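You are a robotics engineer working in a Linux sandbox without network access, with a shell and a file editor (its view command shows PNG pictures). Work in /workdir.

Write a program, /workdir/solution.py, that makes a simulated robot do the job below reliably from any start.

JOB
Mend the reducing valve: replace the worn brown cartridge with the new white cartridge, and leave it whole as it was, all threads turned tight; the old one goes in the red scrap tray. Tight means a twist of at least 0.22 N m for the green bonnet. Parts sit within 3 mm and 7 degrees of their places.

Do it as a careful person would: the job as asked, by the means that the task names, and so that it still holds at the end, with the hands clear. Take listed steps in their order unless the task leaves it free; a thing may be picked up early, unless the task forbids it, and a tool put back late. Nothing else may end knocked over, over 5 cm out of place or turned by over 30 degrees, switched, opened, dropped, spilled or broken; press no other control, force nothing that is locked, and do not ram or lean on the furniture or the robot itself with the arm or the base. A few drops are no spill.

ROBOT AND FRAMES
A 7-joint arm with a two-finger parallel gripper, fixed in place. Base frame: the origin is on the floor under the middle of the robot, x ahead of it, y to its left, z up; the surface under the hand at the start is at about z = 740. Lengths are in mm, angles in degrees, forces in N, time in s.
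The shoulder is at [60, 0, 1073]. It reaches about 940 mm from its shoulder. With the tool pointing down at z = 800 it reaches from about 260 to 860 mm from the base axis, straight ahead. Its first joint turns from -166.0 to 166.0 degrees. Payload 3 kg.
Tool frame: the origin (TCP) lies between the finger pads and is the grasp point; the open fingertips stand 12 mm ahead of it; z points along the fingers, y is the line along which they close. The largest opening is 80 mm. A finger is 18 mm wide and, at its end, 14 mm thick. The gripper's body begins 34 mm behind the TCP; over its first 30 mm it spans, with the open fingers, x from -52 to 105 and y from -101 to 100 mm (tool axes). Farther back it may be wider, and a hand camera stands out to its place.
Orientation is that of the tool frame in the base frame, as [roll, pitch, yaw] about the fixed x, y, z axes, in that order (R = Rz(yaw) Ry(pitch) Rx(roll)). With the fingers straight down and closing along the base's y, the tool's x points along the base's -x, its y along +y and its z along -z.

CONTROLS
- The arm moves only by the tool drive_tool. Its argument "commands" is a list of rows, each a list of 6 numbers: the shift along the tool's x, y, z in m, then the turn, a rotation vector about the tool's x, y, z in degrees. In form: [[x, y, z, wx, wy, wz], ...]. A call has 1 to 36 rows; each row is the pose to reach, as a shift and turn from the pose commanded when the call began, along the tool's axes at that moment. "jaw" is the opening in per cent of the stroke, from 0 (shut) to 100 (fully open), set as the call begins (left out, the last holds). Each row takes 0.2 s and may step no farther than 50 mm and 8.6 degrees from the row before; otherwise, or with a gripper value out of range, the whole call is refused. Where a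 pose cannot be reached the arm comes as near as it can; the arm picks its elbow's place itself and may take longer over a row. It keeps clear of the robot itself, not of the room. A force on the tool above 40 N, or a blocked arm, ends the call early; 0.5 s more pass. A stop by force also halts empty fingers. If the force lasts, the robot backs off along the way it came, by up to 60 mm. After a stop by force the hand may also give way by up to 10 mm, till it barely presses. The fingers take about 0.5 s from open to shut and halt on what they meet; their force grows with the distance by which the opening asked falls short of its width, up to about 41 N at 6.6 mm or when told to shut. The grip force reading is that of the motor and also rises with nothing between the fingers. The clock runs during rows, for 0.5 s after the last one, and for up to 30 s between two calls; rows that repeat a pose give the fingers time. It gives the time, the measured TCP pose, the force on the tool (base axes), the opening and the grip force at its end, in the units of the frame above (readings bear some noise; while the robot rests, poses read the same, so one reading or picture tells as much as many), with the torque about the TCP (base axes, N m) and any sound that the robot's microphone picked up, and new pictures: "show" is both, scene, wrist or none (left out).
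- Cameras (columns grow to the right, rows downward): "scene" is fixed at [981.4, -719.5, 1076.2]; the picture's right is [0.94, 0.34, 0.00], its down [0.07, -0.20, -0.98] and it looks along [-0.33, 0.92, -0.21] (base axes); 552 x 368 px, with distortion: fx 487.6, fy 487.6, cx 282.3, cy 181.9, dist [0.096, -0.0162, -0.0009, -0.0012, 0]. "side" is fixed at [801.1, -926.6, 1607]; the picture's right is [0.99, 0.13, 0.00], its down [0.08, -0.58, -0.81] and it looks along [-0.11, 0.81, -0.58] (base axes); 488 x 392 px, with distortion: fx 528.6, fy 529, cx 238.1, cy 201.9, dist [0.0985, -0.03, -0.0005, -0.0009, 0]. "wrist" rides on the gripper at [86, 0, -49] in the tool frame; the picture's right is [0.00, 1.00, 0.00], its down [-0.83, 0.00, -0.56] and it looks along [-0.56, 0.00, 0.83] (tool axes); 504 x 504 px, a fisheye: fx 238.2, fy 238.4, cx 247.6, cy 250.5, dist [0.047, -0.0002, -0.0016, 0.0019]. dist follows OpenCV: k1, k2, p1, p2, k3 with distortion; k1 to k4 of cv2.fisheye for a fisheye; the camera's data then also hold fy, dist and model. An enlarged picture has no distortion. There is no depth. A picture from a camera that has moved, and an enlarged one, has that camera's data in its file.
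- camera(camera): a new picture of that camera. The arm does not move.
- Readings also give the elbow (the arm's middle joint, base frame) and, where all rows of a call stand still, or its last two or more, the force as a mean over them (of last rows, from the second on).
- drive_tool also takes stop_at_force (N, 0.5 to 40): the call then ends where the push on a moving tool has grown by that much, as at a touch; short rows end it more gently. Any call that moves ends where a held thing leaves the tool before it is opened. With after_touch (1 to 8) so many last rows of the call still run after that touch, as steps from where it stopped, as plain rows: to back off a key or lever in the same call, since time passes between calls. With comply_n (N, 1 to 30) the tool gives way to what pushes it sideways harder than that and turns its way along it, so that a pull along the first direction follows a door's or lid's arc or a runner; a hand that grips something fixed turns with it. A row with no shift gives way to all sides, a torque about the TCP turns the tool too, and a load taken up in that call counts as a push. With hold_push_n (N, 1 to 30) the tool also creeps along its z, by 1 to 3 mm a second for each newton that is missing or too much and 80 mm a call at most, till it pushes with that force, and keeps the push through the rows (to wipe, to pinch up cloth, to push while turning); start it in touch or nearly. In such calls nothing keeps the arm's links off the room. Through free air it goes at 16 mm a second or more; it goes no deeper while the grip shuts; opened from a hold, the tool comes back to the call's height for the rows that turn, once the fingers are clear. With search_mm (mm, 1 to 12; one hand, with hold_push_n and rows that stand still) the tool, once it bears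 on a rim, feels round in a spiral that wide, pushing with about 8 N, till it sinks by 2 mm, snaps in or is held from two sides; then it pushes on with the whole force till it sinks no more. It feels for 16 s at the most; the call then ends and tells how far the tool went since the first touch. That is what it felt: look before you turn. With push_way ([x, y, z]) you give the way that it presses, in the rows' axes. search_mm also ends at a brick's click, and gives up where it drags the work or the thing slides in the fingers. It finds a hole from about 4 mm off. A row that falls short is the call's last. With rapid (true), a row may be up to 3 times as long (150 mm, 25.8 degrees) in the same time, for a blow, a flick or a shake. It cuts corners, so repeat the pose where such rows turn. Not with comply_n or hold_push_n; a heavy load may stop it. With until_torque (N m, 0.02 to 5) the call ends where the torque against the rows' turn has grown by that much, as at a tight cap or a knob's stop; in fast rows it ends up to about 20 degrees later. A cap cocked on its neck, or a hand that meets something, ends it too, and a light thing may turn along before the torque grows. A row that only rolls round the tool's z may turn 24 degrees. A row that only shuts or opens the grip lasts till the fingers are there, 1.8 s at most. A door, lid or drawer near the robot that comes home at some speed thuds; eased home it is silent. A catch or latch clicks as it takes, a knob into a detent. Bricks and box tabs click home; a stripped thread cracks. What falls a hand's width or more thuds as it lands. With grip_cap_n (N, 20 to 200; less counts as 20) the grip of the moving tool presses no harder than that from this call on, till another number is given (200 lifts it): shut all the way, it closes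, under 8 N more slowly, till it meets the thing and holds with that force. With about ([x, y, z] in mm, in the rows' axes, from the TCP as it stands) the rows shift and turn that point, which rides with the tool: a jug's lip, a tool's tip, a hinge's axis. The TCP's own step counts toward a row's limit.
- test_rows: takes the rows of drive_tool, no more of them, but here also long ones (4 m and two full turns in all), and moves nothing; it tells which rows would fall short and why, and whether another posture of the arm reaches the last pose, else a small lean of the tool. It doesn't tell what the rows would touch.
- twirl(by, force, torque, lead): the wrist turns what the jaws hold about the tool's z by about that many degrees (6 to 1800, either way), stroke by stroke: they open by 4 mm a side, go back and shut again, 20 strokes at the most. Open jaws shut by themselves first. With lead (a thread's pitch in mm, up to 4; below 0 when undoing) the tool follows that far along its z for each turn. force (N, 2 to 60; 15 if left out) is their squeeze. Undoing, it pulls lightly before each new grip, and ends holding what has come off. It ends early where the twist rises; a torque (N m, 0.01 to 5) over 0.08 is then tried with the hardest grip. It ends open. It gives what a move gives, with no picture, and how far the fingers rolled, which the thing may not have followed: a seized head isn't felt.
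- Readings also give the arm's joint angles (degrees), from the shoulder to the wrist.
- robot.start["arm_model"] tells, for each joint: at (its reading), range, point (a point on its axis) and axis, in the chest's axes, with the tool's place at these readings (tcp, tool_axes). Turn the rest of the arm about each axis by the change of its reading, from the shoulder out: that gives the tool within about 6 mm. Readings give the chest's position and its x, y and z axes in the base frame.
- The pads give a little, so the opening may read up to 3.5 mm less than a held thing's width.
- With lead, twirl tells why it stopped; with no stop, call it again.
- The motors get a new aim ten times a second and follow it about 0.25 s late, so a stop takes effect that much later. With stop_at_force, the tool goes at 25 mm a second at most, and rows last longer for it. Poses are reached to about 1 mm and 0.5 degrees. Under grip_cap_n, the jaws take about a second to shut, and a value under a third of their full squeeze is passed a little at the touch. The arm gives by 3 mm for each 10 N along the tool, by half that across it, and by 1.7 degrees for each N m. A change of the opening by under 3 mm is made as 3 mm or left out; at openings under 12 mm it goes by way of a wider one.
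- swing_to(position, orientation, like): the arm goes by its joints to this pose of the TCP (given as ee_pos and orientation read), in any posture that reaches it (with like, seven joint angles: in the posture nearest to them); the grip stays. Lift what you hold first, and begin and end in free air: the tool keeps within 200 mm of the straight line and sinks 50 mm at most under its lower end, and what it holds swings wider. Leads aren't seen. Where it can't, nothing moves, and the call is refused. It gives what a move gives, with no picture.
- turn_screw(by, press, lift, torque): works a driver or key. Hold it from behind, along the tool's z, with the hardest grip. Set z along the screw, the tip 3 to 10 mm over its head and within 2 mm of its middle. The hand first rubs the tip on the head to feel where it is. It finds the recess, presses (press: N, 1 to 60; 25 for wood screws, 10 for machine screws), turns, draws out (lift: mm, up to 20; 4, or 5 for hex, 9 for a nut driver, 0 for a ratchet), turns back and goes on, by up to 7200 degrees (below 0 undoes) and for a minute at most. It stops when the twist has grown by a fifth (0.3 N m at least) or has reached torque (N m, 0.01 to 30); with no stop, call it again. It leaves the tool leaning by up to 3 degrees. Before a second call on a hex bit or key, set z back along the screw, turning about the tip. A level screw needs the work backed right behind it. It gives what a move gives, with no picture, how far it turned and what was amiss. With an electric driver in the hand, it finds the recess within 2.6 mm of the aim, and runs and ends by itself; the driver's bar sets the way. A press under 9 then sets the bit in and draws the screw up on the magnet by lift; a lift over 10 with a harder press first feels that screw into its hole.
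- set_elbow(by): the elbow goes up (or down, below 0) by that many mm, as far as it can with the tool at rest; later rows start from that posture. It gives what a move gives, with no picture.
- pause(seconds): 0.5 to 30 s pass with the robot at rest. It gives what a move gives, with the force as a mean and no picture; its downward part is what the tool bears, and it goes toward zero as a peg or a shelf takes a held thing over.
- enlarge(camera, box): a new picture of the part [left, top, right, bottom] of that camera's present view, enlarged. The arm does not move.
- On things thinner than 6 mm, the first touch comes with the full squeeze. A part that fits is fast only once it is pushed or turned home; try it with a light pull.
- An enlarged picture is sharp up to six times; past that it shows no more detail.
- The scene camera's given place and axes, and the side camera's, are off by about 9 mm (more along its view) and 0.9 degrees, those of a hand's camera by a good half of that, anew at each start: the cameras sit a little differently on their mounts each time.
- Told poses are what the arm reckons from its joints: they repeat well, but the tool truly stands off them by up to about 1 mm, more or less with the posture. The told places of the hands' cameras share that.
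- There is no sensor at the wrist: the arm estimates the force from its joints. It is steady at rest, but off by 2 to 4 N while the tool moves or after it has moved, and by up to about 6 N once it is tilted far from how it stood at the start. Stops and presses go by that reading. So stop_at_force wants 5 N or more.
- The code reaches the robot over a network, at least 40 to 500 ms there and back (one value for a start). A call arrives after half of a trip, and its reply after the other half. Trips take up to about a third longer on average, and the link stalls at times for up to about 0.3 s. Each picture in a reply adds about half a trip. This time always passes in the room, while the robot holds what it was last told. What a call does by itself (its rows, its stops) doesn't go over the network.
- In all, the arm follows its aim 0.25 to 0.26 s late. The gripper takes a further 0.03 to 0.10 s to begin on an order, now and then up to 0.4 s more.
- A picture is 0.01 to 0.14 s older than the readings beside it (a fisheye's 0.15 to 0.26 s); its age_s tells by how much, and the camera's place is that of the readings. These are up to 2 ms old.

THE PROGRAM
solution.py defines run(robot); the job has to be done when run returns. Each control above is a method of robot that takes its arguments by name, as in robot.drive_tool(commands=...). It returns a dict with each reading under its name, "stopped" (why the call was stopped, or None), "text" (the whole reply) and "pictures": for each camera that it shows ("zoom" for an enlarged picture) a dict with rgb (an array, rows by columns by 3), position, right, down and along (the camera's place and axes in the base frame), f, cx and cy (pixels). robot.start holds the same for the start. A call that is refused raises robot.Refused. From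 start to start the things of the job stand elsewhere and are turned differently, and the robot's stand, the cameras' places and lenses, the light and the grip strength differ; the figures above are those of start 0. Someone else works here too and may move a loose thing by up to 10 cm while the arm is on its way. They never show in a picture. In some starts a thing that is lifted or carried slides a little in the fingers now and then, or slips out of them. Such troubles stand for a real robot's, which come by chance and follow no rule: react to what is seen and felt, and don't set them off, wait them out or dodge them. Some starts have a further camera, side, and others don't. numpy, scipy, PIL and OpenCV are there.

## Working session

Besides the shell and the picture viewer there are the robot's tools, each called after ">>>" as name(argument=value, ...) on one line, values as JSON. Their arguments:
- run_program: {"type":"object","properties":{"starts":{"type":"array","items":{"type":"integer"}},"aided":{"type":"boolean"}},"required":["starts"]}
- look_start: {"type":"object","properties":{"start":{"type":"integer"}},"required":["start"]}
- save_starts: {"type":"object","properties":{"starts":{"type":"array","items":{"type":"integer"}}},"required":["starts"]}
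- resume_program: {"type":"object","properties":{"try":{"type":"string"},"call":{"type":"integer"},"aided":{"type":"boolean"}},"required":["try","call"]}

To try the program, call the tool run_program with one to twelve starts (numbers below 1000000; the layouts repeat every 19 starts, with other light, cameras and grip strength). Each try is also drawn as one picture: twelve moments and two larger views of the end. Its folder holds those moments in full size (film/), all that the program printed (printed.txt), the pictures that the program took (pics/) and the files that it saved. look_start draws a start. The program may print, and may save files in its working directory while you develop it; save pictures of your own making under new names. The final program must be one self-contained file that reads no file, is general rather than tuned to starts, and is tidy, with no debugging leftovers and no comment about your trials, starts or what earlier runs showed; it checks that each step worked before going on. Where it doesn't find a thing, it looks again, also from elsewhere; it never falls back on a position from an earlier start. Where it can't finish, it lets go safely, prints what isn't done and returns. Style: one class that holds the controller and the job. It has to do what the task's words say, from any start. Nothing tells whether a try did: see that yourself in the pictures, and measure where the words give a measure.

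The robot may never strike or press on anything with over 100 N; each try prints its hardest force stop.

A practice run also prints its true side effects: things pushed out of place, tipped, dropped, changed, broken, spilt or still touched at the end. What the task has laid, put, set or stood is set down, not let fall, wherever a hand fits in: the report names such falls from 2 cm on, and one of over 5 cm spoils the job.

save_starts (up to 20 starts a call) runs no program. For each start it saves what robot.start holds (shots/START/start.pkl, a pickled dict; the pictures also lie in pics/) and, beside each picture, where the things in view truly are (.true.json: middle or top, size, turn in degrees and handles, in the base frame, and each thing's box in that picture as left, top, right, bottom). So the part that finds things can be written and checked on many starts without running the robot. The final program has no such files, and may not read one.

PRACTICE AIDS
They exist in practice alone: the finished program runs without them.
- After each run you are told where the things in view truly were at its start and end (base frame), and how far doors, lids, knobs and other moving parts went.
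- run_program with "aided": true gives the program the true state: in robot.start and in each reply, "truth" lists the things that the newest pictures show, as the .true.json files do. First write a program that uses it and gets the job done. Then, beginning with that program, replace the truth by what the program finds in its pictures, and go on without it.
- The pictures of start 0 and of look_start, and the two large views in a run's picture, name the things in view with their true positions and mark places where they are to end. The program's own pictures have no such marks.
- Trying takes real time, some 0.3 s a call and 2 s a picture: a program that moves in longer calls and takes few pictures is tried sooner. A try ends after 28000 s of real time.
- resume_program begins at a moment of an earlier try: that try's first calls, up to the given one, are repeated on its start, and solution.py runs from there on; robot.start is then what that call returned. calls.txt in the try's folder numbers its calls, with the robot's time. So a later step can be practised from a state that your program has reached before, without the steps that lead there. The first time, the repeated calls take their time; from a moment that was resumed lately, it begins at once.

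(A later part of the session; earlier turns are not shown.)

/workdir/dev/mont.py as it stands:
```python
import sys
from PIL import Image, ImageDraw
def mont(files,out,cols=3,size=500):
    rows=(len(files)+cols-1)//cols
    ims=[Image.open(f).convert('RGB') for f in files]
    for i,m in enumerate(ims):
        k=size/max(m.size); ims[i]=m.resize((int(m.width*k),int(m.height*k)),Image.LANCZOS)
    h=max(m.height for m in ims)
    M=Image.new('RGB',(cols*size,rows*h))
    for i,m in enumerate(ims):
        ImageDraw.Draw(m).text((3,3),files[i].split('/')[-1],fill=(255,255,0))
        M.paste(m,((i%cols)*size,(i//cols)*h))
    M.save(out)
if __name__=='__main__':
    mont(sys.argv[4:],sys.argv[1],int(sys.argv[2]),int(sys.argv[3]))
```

```bash
cd /workdir; cut -c1-215 runs/017_start3/log.txt | grep -v 'stroke\| grip bonnet'
```

```text
  0    0 OVERVIEW 530 (45, 20, -5)
 21   31 mount [ 0.2  0.5 -0.6  0.6  0.1  0.1] score 0.57 true [585. 192. 749.] tilt 0 ERR [-1.8  0.6  0. ]
 25   46    drive {'stop_at_force': 7.0} 16 [583.4, 193.4, 934.6] [-180.0, 0.0, -114.7] F [-0.7, -1.1, 1.3] M [0.24, 0.02, -0.06] gap 0.0 24.9 in row 12: the force on the tool changed by as much as was asked; t []
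 26   47 calibrated True floor 748.6
 26   47 FIND new
 30   57  locate new 1 [729.1 -25.7 748.6] shift [ 4.1 -5.7 -0. ] score 0.69 true [730. -27. 749.] tilt 0 ERR [-0.9  1.3 -0.4]
 30   57 TAKE_OFF knob
 34   64  locate body 1 [583.4 192.6 748.6] shift [ 0.2 -0.   0. ] score 0.61 true [585. 192. 749.] tilt 0 ERR [-1.6  0.6 -0.4]
 37   70  grip knob True 33.0 33.3 F [1.7, -3.2, 2.5] off [ 0.4 -0.2  0.2] q [26.6, 14.0, -6.5, 125.3, 2.2, 40.8, -46.7]
 38   73    drive {} 12 [583.5, 193.3, 938.9] [-179.8, 0.0, -114.6] F [1.3, -1.6, 0.5] M [0.28, 0.17, -0.07] gap 33.0 33.3  ['heard: pop']
 39   74 SET_DOWN [760. 100.] -66.86989764584402
 42   83  hold knob [ 0.  14.2  0. ] -> [-0.  14.1  0.4] score 0.49 gap 33.0 true [761.  98. 794.] tilt 0 ERR [-1.4  1.7 -0.9]
 44   88    drive {'stop_at_force': 7.0} 13 [760.0, 100.2, 762.6] [-179.8, 0.2, 113.0] F [-0.5, -0.9, 2.1] M [0.2, 0.13, 0.0] gap 33.0 33.1 in row 12: the force on the tool changed by as much as was asked; t []
 46   91 TAKE_OFF scale
 50  101  locate body 1 [583.5 193.1 748.6] shift [0.2 0.5 0. ] score 0.62 true [585. 192. 749.] tilt 0 ERR [-1.5  1.1 -0.4]
 53  107  grip scale True 45.6 33.0 F [-0.3, -0.2, 1.6] off [ 0.1 -0.5  0.2] q [28.7, 15.1, -8.6, 125.5, 3.4, 39.4, -47.4]
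 55  112 SET_DOWN [640.  10.] -44.01223960036019
 58  119  hold scale [ 0.  13.7  0. ] -> [-0.4 13.4  0.1] score 0.49 gap 45.6 true [641.   8. 794.] tilt 0 ERR [-0.3  1.2 -0.6]
 60  125    drive {'stop_at_force': 7.0} 13 [640.0, 10.1, 761.9] [-180.0, 0.0, 135.9] F [-1.2, -0.8, 2.9] M [0.24, -0.1, -0.05] gap 45.6 32.8 in row 11: the force on the tool changed by as much as was asked; t []
 62  128 TAKE_OFF bonnet
 66  134  locate body 1 [583.5 192.  748.6] shift [ 0.2 -0.8  0. ] score 0.60 true [585. 192. 749.] tilt 0 ERR [-1.5 -0.  -0.4]
104  223 SET_DOWN [595. 340.] 62.43653060148162
107  230  hold bonnet [ 0.  68.5  0. ] -> [ 0.  67.9  0.6] score 0.41 gap 43.6 true [596. 338. 794.] tilt 0 ERR [-1.5  1.3  0.1]
109  236    drive {'stop_at_force': 7.0} 13 [594.8, 339.8, 816.9] [179.9, 0.6, -117.4] F [-0.4, -0.2, 1.4] M [0.21, 0.09, -0.16] gap 43.6 33.0 in row 11: the force on the tool changed by as much as was asked; t []
111  238 TAKE_OFF cup
115  243  locate body 1 [582.3 191.2 748.6] shift [-1.1 -1.3 -0. ] score 0.48 true [584. 192. 749.] tilt 0 ERR [-1.7 -0.8 -0.4]
118  249  grip cup True 31.9 33.2 F [0.0, -0.8, 2.2] off [ 0.3 -0.3  0.2] q [16.5, 18.1, 3.6, 126.0, -1.8, 36.1, -44.0]
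120  253 SET_DOWN [775. 205.] 75.99830057611189
123  258  hold cup [ 0.  13.7  0. ] -> [-0.4 16.9  0.2] score 0.58 gap 31.5 true [776. 205. 790.] tilt 0 ERR [-2.  1.  0.]
125  263    drive {'stop_at_force': 7.0} 13 [775.2, 204.5, 765.6] [180.0, 0.0, -104.0] F [-0.5, 0.7, 1.3] M [0.05, 0.07, 0.02] gap 31.5 32.9 in row 11: the force on the tool changed by as much as was asked; t []
127  266 TAKE_OFF spring
131  271  locate body 1 [582.5 191.8 748.6] shift [ 0.3  0.6 -0. ] score 0.56 true [584. 192. 749.] tilt 0 ERR [-1.5 -0.2 -0.4]
135  278  grip spring True 24.1 33.6 F [-0.4, -0.4, 2.2] off [ 0.3 -0.4 -0.2] q [15.7, 19.8, 4.3, 126.0, -2.4, 34.3, -43.4]
137  283 SET_DOWN [550.  85.] 69.8411317596344
140  286  hold spring [ 0.  29.8  0. ] -> [-2.1 30.8 -0.4] score 0.61 gap 24.6 true [551.  85. 794.] tilt 0 ERR [-1.2  2.9 -1.4]
142  292    drive {'stop_at_force': 7.0} 13 [548.8, 82.6, 778.8] [180.0, -0.3, -110.0] F [-1.4, 0.8, 1.0] M [0.1, 0.17, -0.11] gap 24.6 32.8 in row 11: the force on the tool changed by as much as was asked; t []
144  294 TAKE_OFF slip
148  299  locate body 1 [582.9 192.  748.6] shift [0.5 0.6 0. ] score 0.63 true [584. 192. 749.] tilt 0 ERR [-1.1  0.  -0.4]
151  306  grip slip True 43.6 33.1 F [-0.5, -0.3, 1.8] off [ 0.1 -0.5 -0.1] q [16.3, 22.5, 3.7, 125.7, -2.7, 32.0, -43.2]
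153  311 SET_DOWN [805.  25.] 76.92195595893143
156  315  hold slip [ 0.  13.4  0. ] -> [-0.1 12.9  0.4] score 0.53 gap 43.0 true [806.  25. 793.] tilt 0 ERR [-1.8  0.4  0.4]
158  321    drive {'stop_at_force': 7.0} 13 [804.8, 24.6, 762.0] [179.9, 0.2, -103.2] F [1.3, 1.5, 1.0] M [-0.17, 0.26, -0.02] gap 43.0 30.5 in row 10: the force on the tool changed by as much as was asked; t []
160  324 TAKE_OFF worn
164  330  locate body 1 [583.1 192.2 748.6] shift [0.6 0.6 0. ] score 0.68 true [584. 192. 749.] tilt 0 ERR [-0.9  0.2 -0.4]
167  335  grip worn True 12.8 32.8 F [0.1, 1.1, 2.4] off [ 0.1 -0.7 -0.1] q [15.3, 21.6, 4.7, 125.9, -3.4, 32.6, -42.8]
169  340 SET_DOWN [437.5 387.5] 65.13859237870832
172  344  hold worn [ 0.  47.9  0. ] -> [-1.4 48.1  0.1] score 0.58 gap 12.9 true [439. 388. 794.] tilt 0 ERR [-1.8  1.1 -0.2]
174  350    drive {'stop_at_force': 7.0} 13 [436.9, 385.8, 800.8] [179.9, 0.1, -114.8] F [-0.4, -0.7, 2.5] M [0.22, 0.06, 0.09] gap 12.9 33.1 in row 11: the force on the tool changed by as much as was asked; t []
176  352 PUT_ON new
176  352 PICK new
181  360  locate new 1 [729.1 -25.9 748.6] shift [-0.  -0.2 -0. ] score 0.75 true [730. -27. 749.] tilt 0 ERR [-0.9  1.1 -0.4]
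185  367  grip new True 13.0 32.5 F [-0.8, 0.6, 1.7] off [-0.1 -0.3 -0.2] q [4.5, 43.1, -7.4, 98.0, 7.9, 39.5, -6.9]
186  369 SEAT new
189  374  locate body 1 [583.  191.9 748.6] shift [0.3 0.  0. ] score 0.67 true [584. 192. 749.] tilt 0 ERR [-1.  -0.1 -0.4]
192  377  hold new [ 0.  47.8  0. ] -> [-0.7 47.6  0.3] score 0.69 gap 13.0 true [585. 190. 843.] tilt 0 ERR [-1.6  1.3 -0.3]
197  389 INSPECT new
202  396  locate new 2 [584.  192.4 802.7] shift [1.1 0.5 0.1] score 0.70 true [585. 192. 803.] tilt 0 ERR [-1.   0.4 -0.3]
202  396 PUT_ON slip
202  396 PICK slip
206  404  locate slip 1 [804.5  25.9 748.6] shift [-0.5  0.9  0. ] score 0.73 true [806.  24. 749.] tilt 0 ERR [-1.5  1.9 -0.4]
210  411  grip slip True 42.9 33.0 F [0.6, 0.0, 1.0] off [-0.1 -0.4 -0.7] q [2.7, 59.8, -1.0, 71.6, 1.1, 48.7, -75.3]
211  413 SEAT slip
214  418  locate body 1 [584.2 192.1 748.6] shift [1.3 0.2 0. ] score 0.61 true [584. 192. 749.] tilt 0 ERR [ 0.2  0.1 -0.4]
217  422  hold slip [ 0.  12.8  0. ] -> [ 0.9 12.4  0.3] score 0.53 gap 42.9 true [584. 191. 871.] tilt 0 ERR [-1.5  0.4 -0.2]
220  429    drive {'stop_at_force': 7} 19 [584.0, 193.4, 842.4] [179.8, 0.2, -115.0] F [0.1, -1.3, 0.9] M [0.24, -0.06, -0.1] gap 42.9 33.5 in row 18: the force on the tool changed by as much as was asked; t []
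222  432 INSPECT slip
227  441  locate slip 2 [583.4 193.2 829.8] shift [0.1 1.3 0.2] score 0.65 true [585. 192. 830.] tilt 0 ERR [-1.6  1.2 -0.2]
227  441 PUT_ON spring
227  441 PICK spring
231  449  locate spring 1 [547.8  82.3 748.6] shift [-2.2 -2.7 -0. ] score 0.42 true [550.  82. 749.] tilt 0 ERR [-2.2  0.3 -0.4]
235  457  grip spring True 24.4 32.9 F [2.0, 0.5, 2.0] off [-0.  -0.2  0.1] q [10.0, 24.9, -0.3, 136.8, 0.2, 18.4, -60.3]
236  458 SEAT spring
239  462  locate body 1 [584.3 193.  748.6] shift [1.  1.1 0. ] score 0.61 true [584. 192. 749.] tilt 0 ERR [ 0.3  1.  -0.4]
242  466  hold spring [ 0.  30.1  0. ] -> [-2.6 31.  -0.6] score 0.59 gap 24.4 true [585. 192. 871.] tilt 0 ERR [-0.6  3.  -1.3]
244  472    drive {'stop_at_force': 7} 17 [583.4, 190.6, 864.7] [180.0, -0.4, -114.8] F [0.1, 0.7, 1.7] M [0.09, -0.08, -0.18] gap 24.4 33.1 in row 17: the force on the tool changed by as much as was asked; t []
246  474 INSPECT spring
251  484  locate spring 2 [583.3 191.4 834.2] shift [-0.3 -1.  -0.4] score 0.58 true [585. 191. 835.] tilt 0 ERR [-1.7  0.4 -0.8]
251  484 PUT_ON cup
251  484 PICK cup
255  492  locate cup 1 [788.4 198.9 748.6] shift [13.4 -6.1 -0. ] score 0.01 true [776. 204. 749.] tilt 0 (old) ERR [12.4 -5.1 -0.4]
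255  492 !! in pick LookupError the spring cup is no longer at its place
255  492 FIND cup
255  492 OVERVIEW 530 (45, 20, -5)
267  516  locate cup 1 [1081.   -73.9  748.6] shift [11.  21.1  0. ] score 0.12 true [812. 146. 749.] tilt 0 ERR [ 269.  -219.9   -0.4]
269  520  locate cup 1 [809.8 147.4 748.6] shift [ 9.8 -0.1 -0. ] score 0.72 true [812. 146. 749.] tilt 0 ERR [-2.2  1.4 -0.4]
269  520 PICK cup
273  525  locate cup 1 [810.6 147.3 748.6] shift [ 0.8 -0.1  0. ] score 0.73 true [812. 146. 749.] tilt 0 ERR [-1.4  1.3 -0.4]
277  533  grip cup True 32.1 32.4 F [0.9, 0.2, 1.8] off [1.  0.4 0.2] q [10.7, 64.4, 0.6, 62.8, -0.6, 52.8, -44.9]
278  535 SEAT cup
281  539  locate body 1 [583.8 191.6 748.6] shift [ 0.1 -0.7 -0. ] score 0.51 true [584. 192. 749.] tilt 0 ERR [-0.2 -0.4 -0.4]
284  543  hold cup [ 0.  13.7  0. ] -> [-0.2 13.6  0.4] score 0.58 gap 32.1 true [586. 192. 886.] tilt 0 ERR [-1.8  1.  -0.2]
287  548    drive {'stop_at_force': 7} 10 [583.7, 191.8, 878.2] [-179.9, 0.2, -134.6] F [-0.1, -0.3, 2.3] M [0.15, 0.1, -0.01] gap 32.1 33.5 in row 9: the force on the tool changed by as much as was asked; th []
289  551 INSPECT cup
294  560  locate cup 2 [583.4 191.9 864.8] shift [-0.3 -0.2  0.2] score 0.82 true [585. 191. 865.] tilt 0 ERR [-1.6  0.9 -0.2]
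294  560 PUT_ON bonnet
294  560 PICK bonnet
298  568  locate bonnet 1 [594.5 340.1 748.6] shift [-0.5  0.1  0. ] score 0.60 true [596. 339. 749.] tilt 0 ERR [-1.5  1.1 -0.4]
303  578 SEAT bonnet
306  584  locate body 1 [584.  192.9 748.6] shift [ 0.3  0.8 -0. ] score 0.48 true [584. 192. 749.] tilt 0 ERR [-0.   0.9 -0.4]
309  588  hold bonnet [ 0.  68.4  0. ] -> [-0.4 68.3  0.8] score 0.40 gap 43.6 true [585. 192. 901.] tilt 0 ERR [-2.  -0.  -0.6]
312  598    drive {'stop_at_force': 7} 36 [584.0, 192.7, 891.4] [179.9, 0.6, -39.5] F [-0.1, 0.3, 1.9] M [0.09, 0.01, 0.13] gap 43.4 32.7 in row 36: the force on the tool changed by as much as was asked; t []
317  607    drive {'until_torque': 0.45999999999999996} 12 [582.9, 193.6, 890.8] [-179.8, 0.0, 140.3] F [-1.6, 1.9, 2.8] M [0.03, 0.38, -0.1] gap 43.9 33.3  []
322  618    drive {'until_torque': 0.45999999999999996} 12 [583.3, 193.4, 889.1] [180.0, -0.1, 140.1] F [-1.1, 2.4, 0.9] M [-0.01, 0.45, -0.17] gap 43.2 32.9  []
327  629    drive {'until_torque': 0.45999999999999996} 12 [583.0, 193.6, 888.3] [-179.9, 0.0, 140.1] F [-3.1, 1.4, 1.7] M [-0.09, 0.08, -0.12] gap 43.2 33.1  []
332  641    drive {'until_torque': 0.45999999999999996} 12 [583.2, 193.5, 886.8] [-179.8, 0.1, 140.1] F [-3.3, 2.1, 0.5] M [0.03, 0.18, -0.11] gap 43.2 32.8  []
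337  652    drive {'until_torque': 0.45999999999999996} 12 [583.3, 193.4, 885.6] [-179.9, 0.0, 140.1] F [-3.9, 1.1, 1.6] M [0.0, 0.06, -0.19] gap 43.2 33.4  []
342  665    drive {'until_torque': 0.45999999999999996} 12 [583.0, 193.6, 884.5] [-179.9, -0.1, 140.0] F [-3.5, 0.2, 0.8] M [-0.01, 0.29, -0.08] gap 43.6 33.3  []
347  675    drive {'until_torque': 0.45999999999999996} 6 [583.7, 192.4, 883.7] [179.8, -0.2, -109.9] F [-1.9, -1.1, 2.5] M [0.02, 0.35, -0.02] gap 43.5 32.8  []
348  682    drive {'until_torque': 0.36} 36 [583.6, 193.1, 883.5] [-179.9, -0.1, 168.6] F [0.9, -0.5, 0.8] M [0.06, 0.07, -0.38] gap 43.4 32.6 in row 29: the torque grew by the amount asked; the commanded pose  []
350  685 INSPECT bonnet
355  692  locate bonnet 2 [583.2 192.5 815.2] shift [-0.6  0.2  0.6] score 0.63 true [585. 192. 815.] tilt 0 ERR [-1.8  0.5  0.2]
355  692 PUT_ON scale
355  692 PICK scale
360  706  locate scale 1 [640.1   8.7 748.6] shift [ 0.1 -1.3  0. ] score 0.73 true [641.   8. 749.] tilt 0 ERR [-0.9  0.7 -0.4]
364  713  grip scale True 45.4 33.2 F [-2.0, 0.3, 2.7] off [2.1 0.6 0.3] q [19.3, 37.8, -17.0, 117.6, 23.1, 27.7, 28.3]
365  714 SEAT scale
368  722  locate body 1 [583.6 192.3 748.6] shift [-0.2 -0.   0. ] score 0.61 true [585. 192. 749.] tilt 0 ERR [-1.4  0.3 -0.4]
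371  726  hold scale [ 0.  13.8  0. ] -> [ 1.4 13.4  0.5] score 0.58 gap 45.1 true [584. 191. 929.] tilt 0 ERR [-1.7  0.7  0. ]
373  731    drive {'stop_at_force': 7} 17 [584.4, 193.7, 907.0] [180.0, 0.6, -114.0] F [-1.1, 0.8, 1.0] M [-0.07, -0.1, -0.11] gap 45.1 31.6 in row 16: the force on the tool changed by as much as was asked; t []
375  734 INSPECT scale
380  744  locate scale 2 [583.6 193.  893.1] shift [-0.2  0.7  0.5] score 0.67 true [585. 192. 893.] tilt 0 ERR [-1.4  1.   0.1]
380  744 PUT_ON knob
380  744 PICK knob
384  750  locate knob 1 [759.6  98.8 748.6] shift [-0.4 -1.2 -0. ] score 0.74 true [761.  98. 749.] tilt 0 ERR [-1.4  0.8 -0.4]
388  758  grip knob True 32.9 32.7 F [1.8, 0.3, -0.1] off [ 1.3  2.  -0.5] q [21.4, 54.2, -16.2, 85.0, 19.1, 43.6, 64.2]
389  760 SEAT knob
392  768  locate body 1 [583.8 192.6 748.6] shift [0.  0.3 0. ] score 0.46 true [585. 192. 749.] tilt 0 ERR [-1.2  0.6 -0.4]
395  772  hold knob [ 0.  13.5  0. ] -> [ 0.5 13.2  0.8] score 0.63 gap 32.9 true [585. 192. 929.] tilt 0 ERR [-1.9  0.8 -0.2]
397  777    drive {'stop_at_force': 25} 16 [583.7, 192.3, 916.0] [-180.0, 0.7, -113.9] F [-2.6, -1.0, 2.8] M [0.06, 0.13, 0.05] gap 32.9 32.9 in row 15: the force on the tool changed by as much as was asked; t ['hea
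399  780 INSPECT knob
404  790  locate knob 2 [583.  192.6 902.5] shift [-0.7  0.1 -0.1] score 0.77 true [585. 192. 903.] tilt 0 ERR [-2.   0.6 -0.5]
405  792 END real 928 cpu 17
```

View /workdir/runs/017_start3/film.png

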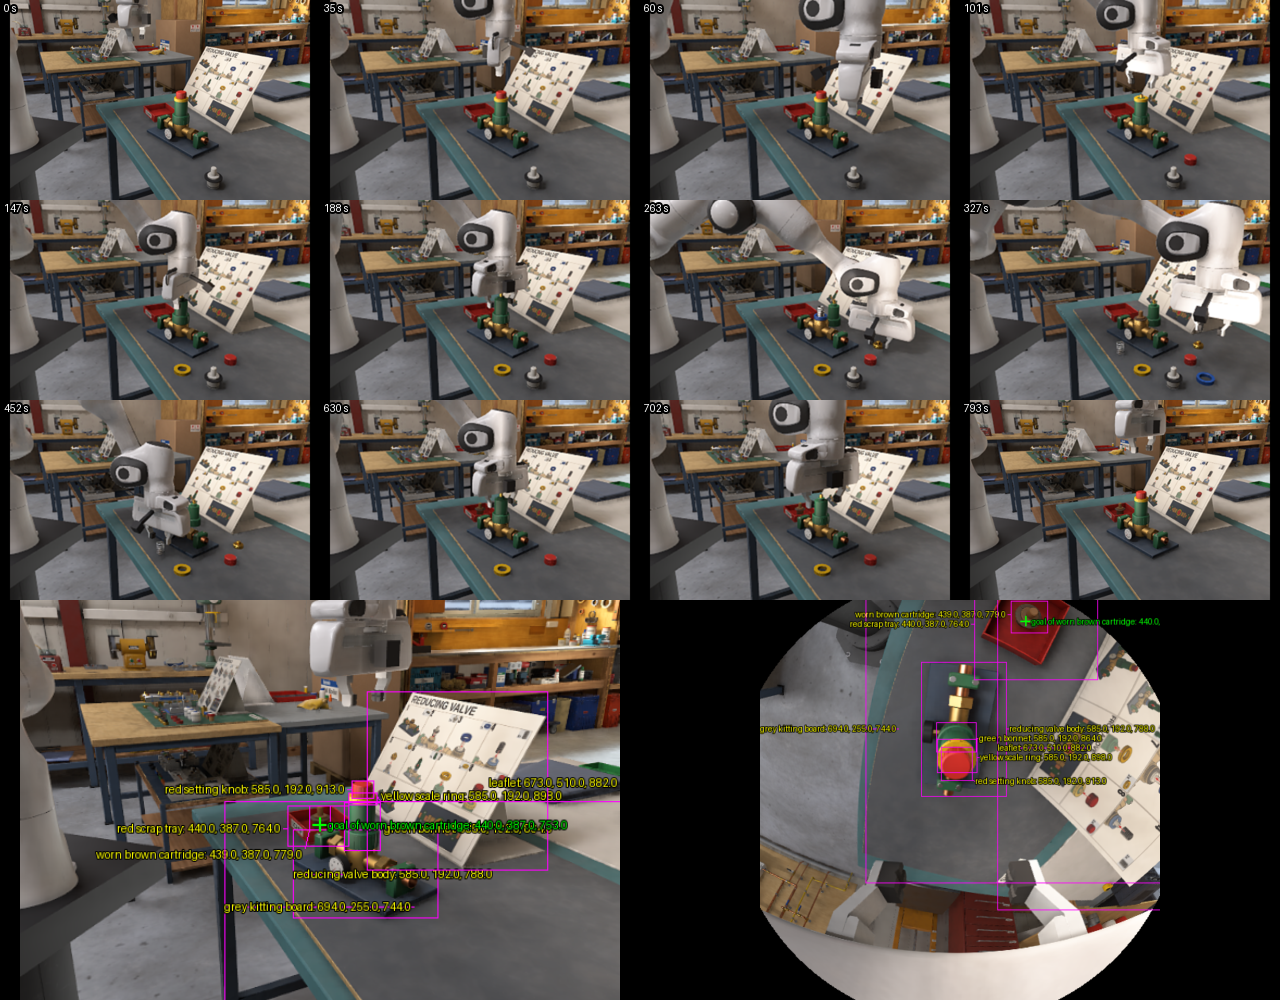

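```bash
cd /workdir; grep '^S' runs/011_start3/printed.txt | cut -c1-150; grep 'stroke\| grip bonnet' runs/017_start3/log.txt | cut -c1-170 | head -22; grep '^348' runs/017_start3/log.txt; tail -3 runs/017_start3/calls.txt; ls runs/017_start3 | grep -v jpg
```

```text
S 20 [583.2, 193.3, 883.7] -139.8 [-4.1, 2.6, 2.4] [0.23, 0.14, -0.11] None [] -109.0 -32.0
S 40 [583.1, 193.5, 883.6] -160.0 [-4.1, 1.7, 1.5] [0.38, -0.01, -0.15] None [] -129.0 -32.0
S 60 [583.5, 193.7, 883.4] -179.9 [-4.9, 1.1, 1.2] [0.38, -0.05, -0.13] None [] -149.0 -32.0
S 80 [583.6, 193.9, 883.3] 160.0 [-3.5, 0.9, 1.1] [0.5, 0.1, -0.11] None [] -169.0 -32.0
S 90 [583.6, 193.9, 883.3] 150.1 [-4.1, 1.4, 0.6] [0.08, -0.03, -0.09] None [] -179.0 -32.0
S 100 [583.7, 194.0, 883.2] 140.3 [-4.5, 3.5, 2.8] [0.05, 0.03, 0.14] None [] 171.0 -32.0
S 105 [583.7, 194.0, 883.2] 135.6 [-4.9, 3.4, 1.5] [-0.02, 0.02, 0.12] None [] 167.0 -32.0
S 108 [583.7, 194.0, 883.2] 132.3 [-2.0, 3.6, 1.1] [0.11, -0.07, 0.01] None [] 163.0 -32.0
S 111 [583.7, 194.0, 883.1] 129.8 [-1.3, 4.5, 0.9] [-0.09, -0.09, 0.05] None [] 161.0 -32.0
S 114 [583.8, 194.0, 883.1] 126.8 [-1.7, 5.0, 0.4] [0.07, -0.02, 0.3] None [] 158.0 -32.0
S 117 [583.8, 194.0, 883.1] 123.8 [-1.8, 4.7, 1.3] [0.18, -0.05, 0.32] None [] 155.0 -32.0
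S 120 [583.8, 194.0, 883.1] 120.9 [-0.4, 5.2, 1.3] [-0.1, -0.04, 0.5] None [] 152.0 -32.0
S 123 [583.9, 194.0, 883.1] 117.8 [-1.1, 4.4, 2.6] [0.05, 0.1, 0.27] None [] 149.0 -32.0
S 126 [583.9, 194.0, 883.1] 115.5 [-0.6, 2.8, 2.2] [0.03, 0.04, 0.62] None [] 147.0 -32.0
S 129 [584.5, 193.0, 883.1] 112.1 [0.9, -0.6, 0.0] [0.16, 0.09, 0.66] None [] 147.0 -32.0
S 132 [584.4, 193.2, 883.2] 108.9 [2.0, -0.2, 0.0] [0.06, 0.14, 0.6] None [] 147.0 -32.0
S 135 [583.8, 194.1, 883.1] 105.7 [1.0, 3.4, 0.2] [0.1, 0.15, 0.58] None [] 147.0 -32.0
S 138 [584.4, 192.9, 883.1] 102.3 [-1.0, 1.2, 0.2] [0.19, -0.03, 0.05] None [] 147.0 -32.0
S 141 [584.3, 193.0, 883.1] 101.1 [-0.1, -0.2, 0.3] [0.14, -0.02, 0.79] None [] 147.0 -32.0
S 144 [584.4, 191.9, 883.2] 97.8 [0.3, -1.6, 0.2] [-0.05, 0.12, 0.94] None [] 147.0 -32.0
S 147 [584.3, 191.8, 883.3] 94.0 [-2.9, -2.2, 1.7] [-0.03, 0.05, 0.69] None [] 147.0 -32.0
 69  141  grip bonnet True 43.4 33.1 F [2.7, 0.1, -0.4] off [0.8 0.3 0.5] q [39.2, 18.8, -18.8, 125.4, 10.0, 37.3, 53.2]
 70  144   stroke 30 True F [1.9, 0.0, 0.3] M [0.13, 0.02, -0.01] off [0.8 0.4 0.4]
 71  147   stroke 180 True F [2.0, 1.6, 2.6] M [0.1, 0.17, -0.08] off [0.5 0.5 0.5]
 75  156  grip bonnet True 43.4 33.1 F [2.5, 4.6, 0.8] off [ 0.3  0.6 -0.1] q [38.9, 18.6, -18.6, 125.4, 10.0, 37.4, 52.9]
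 76  159   stroke 210 True F [3.2, -0.1, 0.2] M [0.13, -0.07, -0.02] off [0.6 0.5 0.4]
 80  167  grip bonnet True 43.4 33.7 F [1.8, 0.6, 0.2] off [ 0.5  0.4 -0. ] q [38.3, 18.4, -17.9, 125.5, 9.1, 37.2, 53.5]
 81  170   stroke 210 True F [2.8, 0.7, 0.8] M [0.19, 0.01, -0.03] off [0.4 0.3 0.2]
 85  178  grip bonnet True 43.4 33.0 F [1.6, 0.5, 0.9] off [0.4 0.3 0.2] q [38.1, 18.2, -17.7, 125.4, 9.0, 37.5, 53.8]
 86  182   stroke 210 True F [1.8, 2.3, 1.3] M [0.05, -0.04, -0.16] off [0.4 0.7 0.5]
 90  190  grip bonnet True 43.4 32.4 F [4.0, 2.2, 0.2] off [0.3 0.4 0.4] q [37.8, 18.1, -17.5, 125.4, 8.9, 37.8, 53.7]
 91  193   stroke 210 True F [4.2, 0.3, -0.4] M [0.15, 0.22, -0.11] off [0.1 0.5 0.4]
 95  201  grip bonnet True 43.4 32.9 F [0.1, 1.5, 1.4] off [0.1 0.6 0.1] q [38.0, 18.0, -17.7, 125.4, 8.9, 37.9, 53.7]
 96  204   stroke 210 True F [2.0, 1.4, -0.2] M [-0.03, -0.01, -0.08] off [0.9 0.5 0. ]
100  212  grip bonnet True 43.4 33.1 F [2.6, 1.8, 0.8] off [0.3 0.5 0.2] q [37.9, 17.7, -17.6, 125.6, 8.8, 37.7, 53.9]
101  215   stroke 210 True F [0.3, -1.2, 0.5] M [0.32, 0.07, -0.11] off [-0.3  0.3  0.3]
302  576  grip bonnet True 43.6 32.3 F [0.1, 1.3, 1.5] off [0.9 0.3 0.4] q [29.6, 35.5, 2.9, 107.9, -2.6, 36.7, -28.4]
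316  604  grip bonnet True 43.9 33.1 F [1.2, -0.3, 0.7] off [1.  0.3 0.6] q [11.2, 17.0, 9.0, 125.5, -4.3, 37.6, -147.2]
317  607   stroke -210 True F [-1.6, 1.9, 2.8] M [0.03, 0.38, -0.1] off [-0.9  1.2  0.6]
321  615  grip bonnet True 43.2 32.8 F [0.4, 1.5, 0.8] off [0.7 0.6 0.4] q [9.3, 17.2, 10.9, 125.5, -5.4, 37.6, -146.4]
322  618   stroke -210 True F [-1.1, 2.4, 0.9] M [-0.01, 0.45, -0.17] off [-0.5  1.   0. ]
326  626  grip bonnet True 43.2 32.7 F [-0.9, 0.2, 0.2] off [1.  0.4 0.1] q [10.6, 17.4, 9.5, 125.3, -4.6, 37.7, -146.8]
327  629   stroke -210 True F [-3.1, 1.4, 1.7] M [-0.09, 0.08, -0.12] off [-0.8  1.2  0.4]
348  682    drive {'until_torque': 0.36} 36 [583.6, 193.1, 883.5] [-179.9, -0.1, 168.6] F [0.9, -0.5, 0.8] M [0.06, 0.07, -0.38] gap 43.4 32.6 in row 29: the torque grew by the amount asked; the commanded pose  []
348  682   stroke -110 False F [0.9, -0.5, 0.8] M [0.06, 0.07, -0.38] off [0. 0. 0.]
403 790.0 s drive_tool
404 790.2 s enlarge
405 792.5 s drive_tool
calls.txt
film
film.png
log.txt
pics
printed.txt
solution.py
```

```bash
cd /workdir; python3 dev/mont.py pics/m.png 6 330 $(ls runs/017_start3/f*spring*.jpg runs/017_start3/f*hold*.jpg runs/017_start3/f115*.jpg runs/017_start3/f306*.jpg runs/017_start3/f392*.jpg  runs/017_start3/f255*.jpg runs/017_start3/f189*.jpg runs/017_start3/f355*.jpg | sort -u)
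```

```text
(no output)
```

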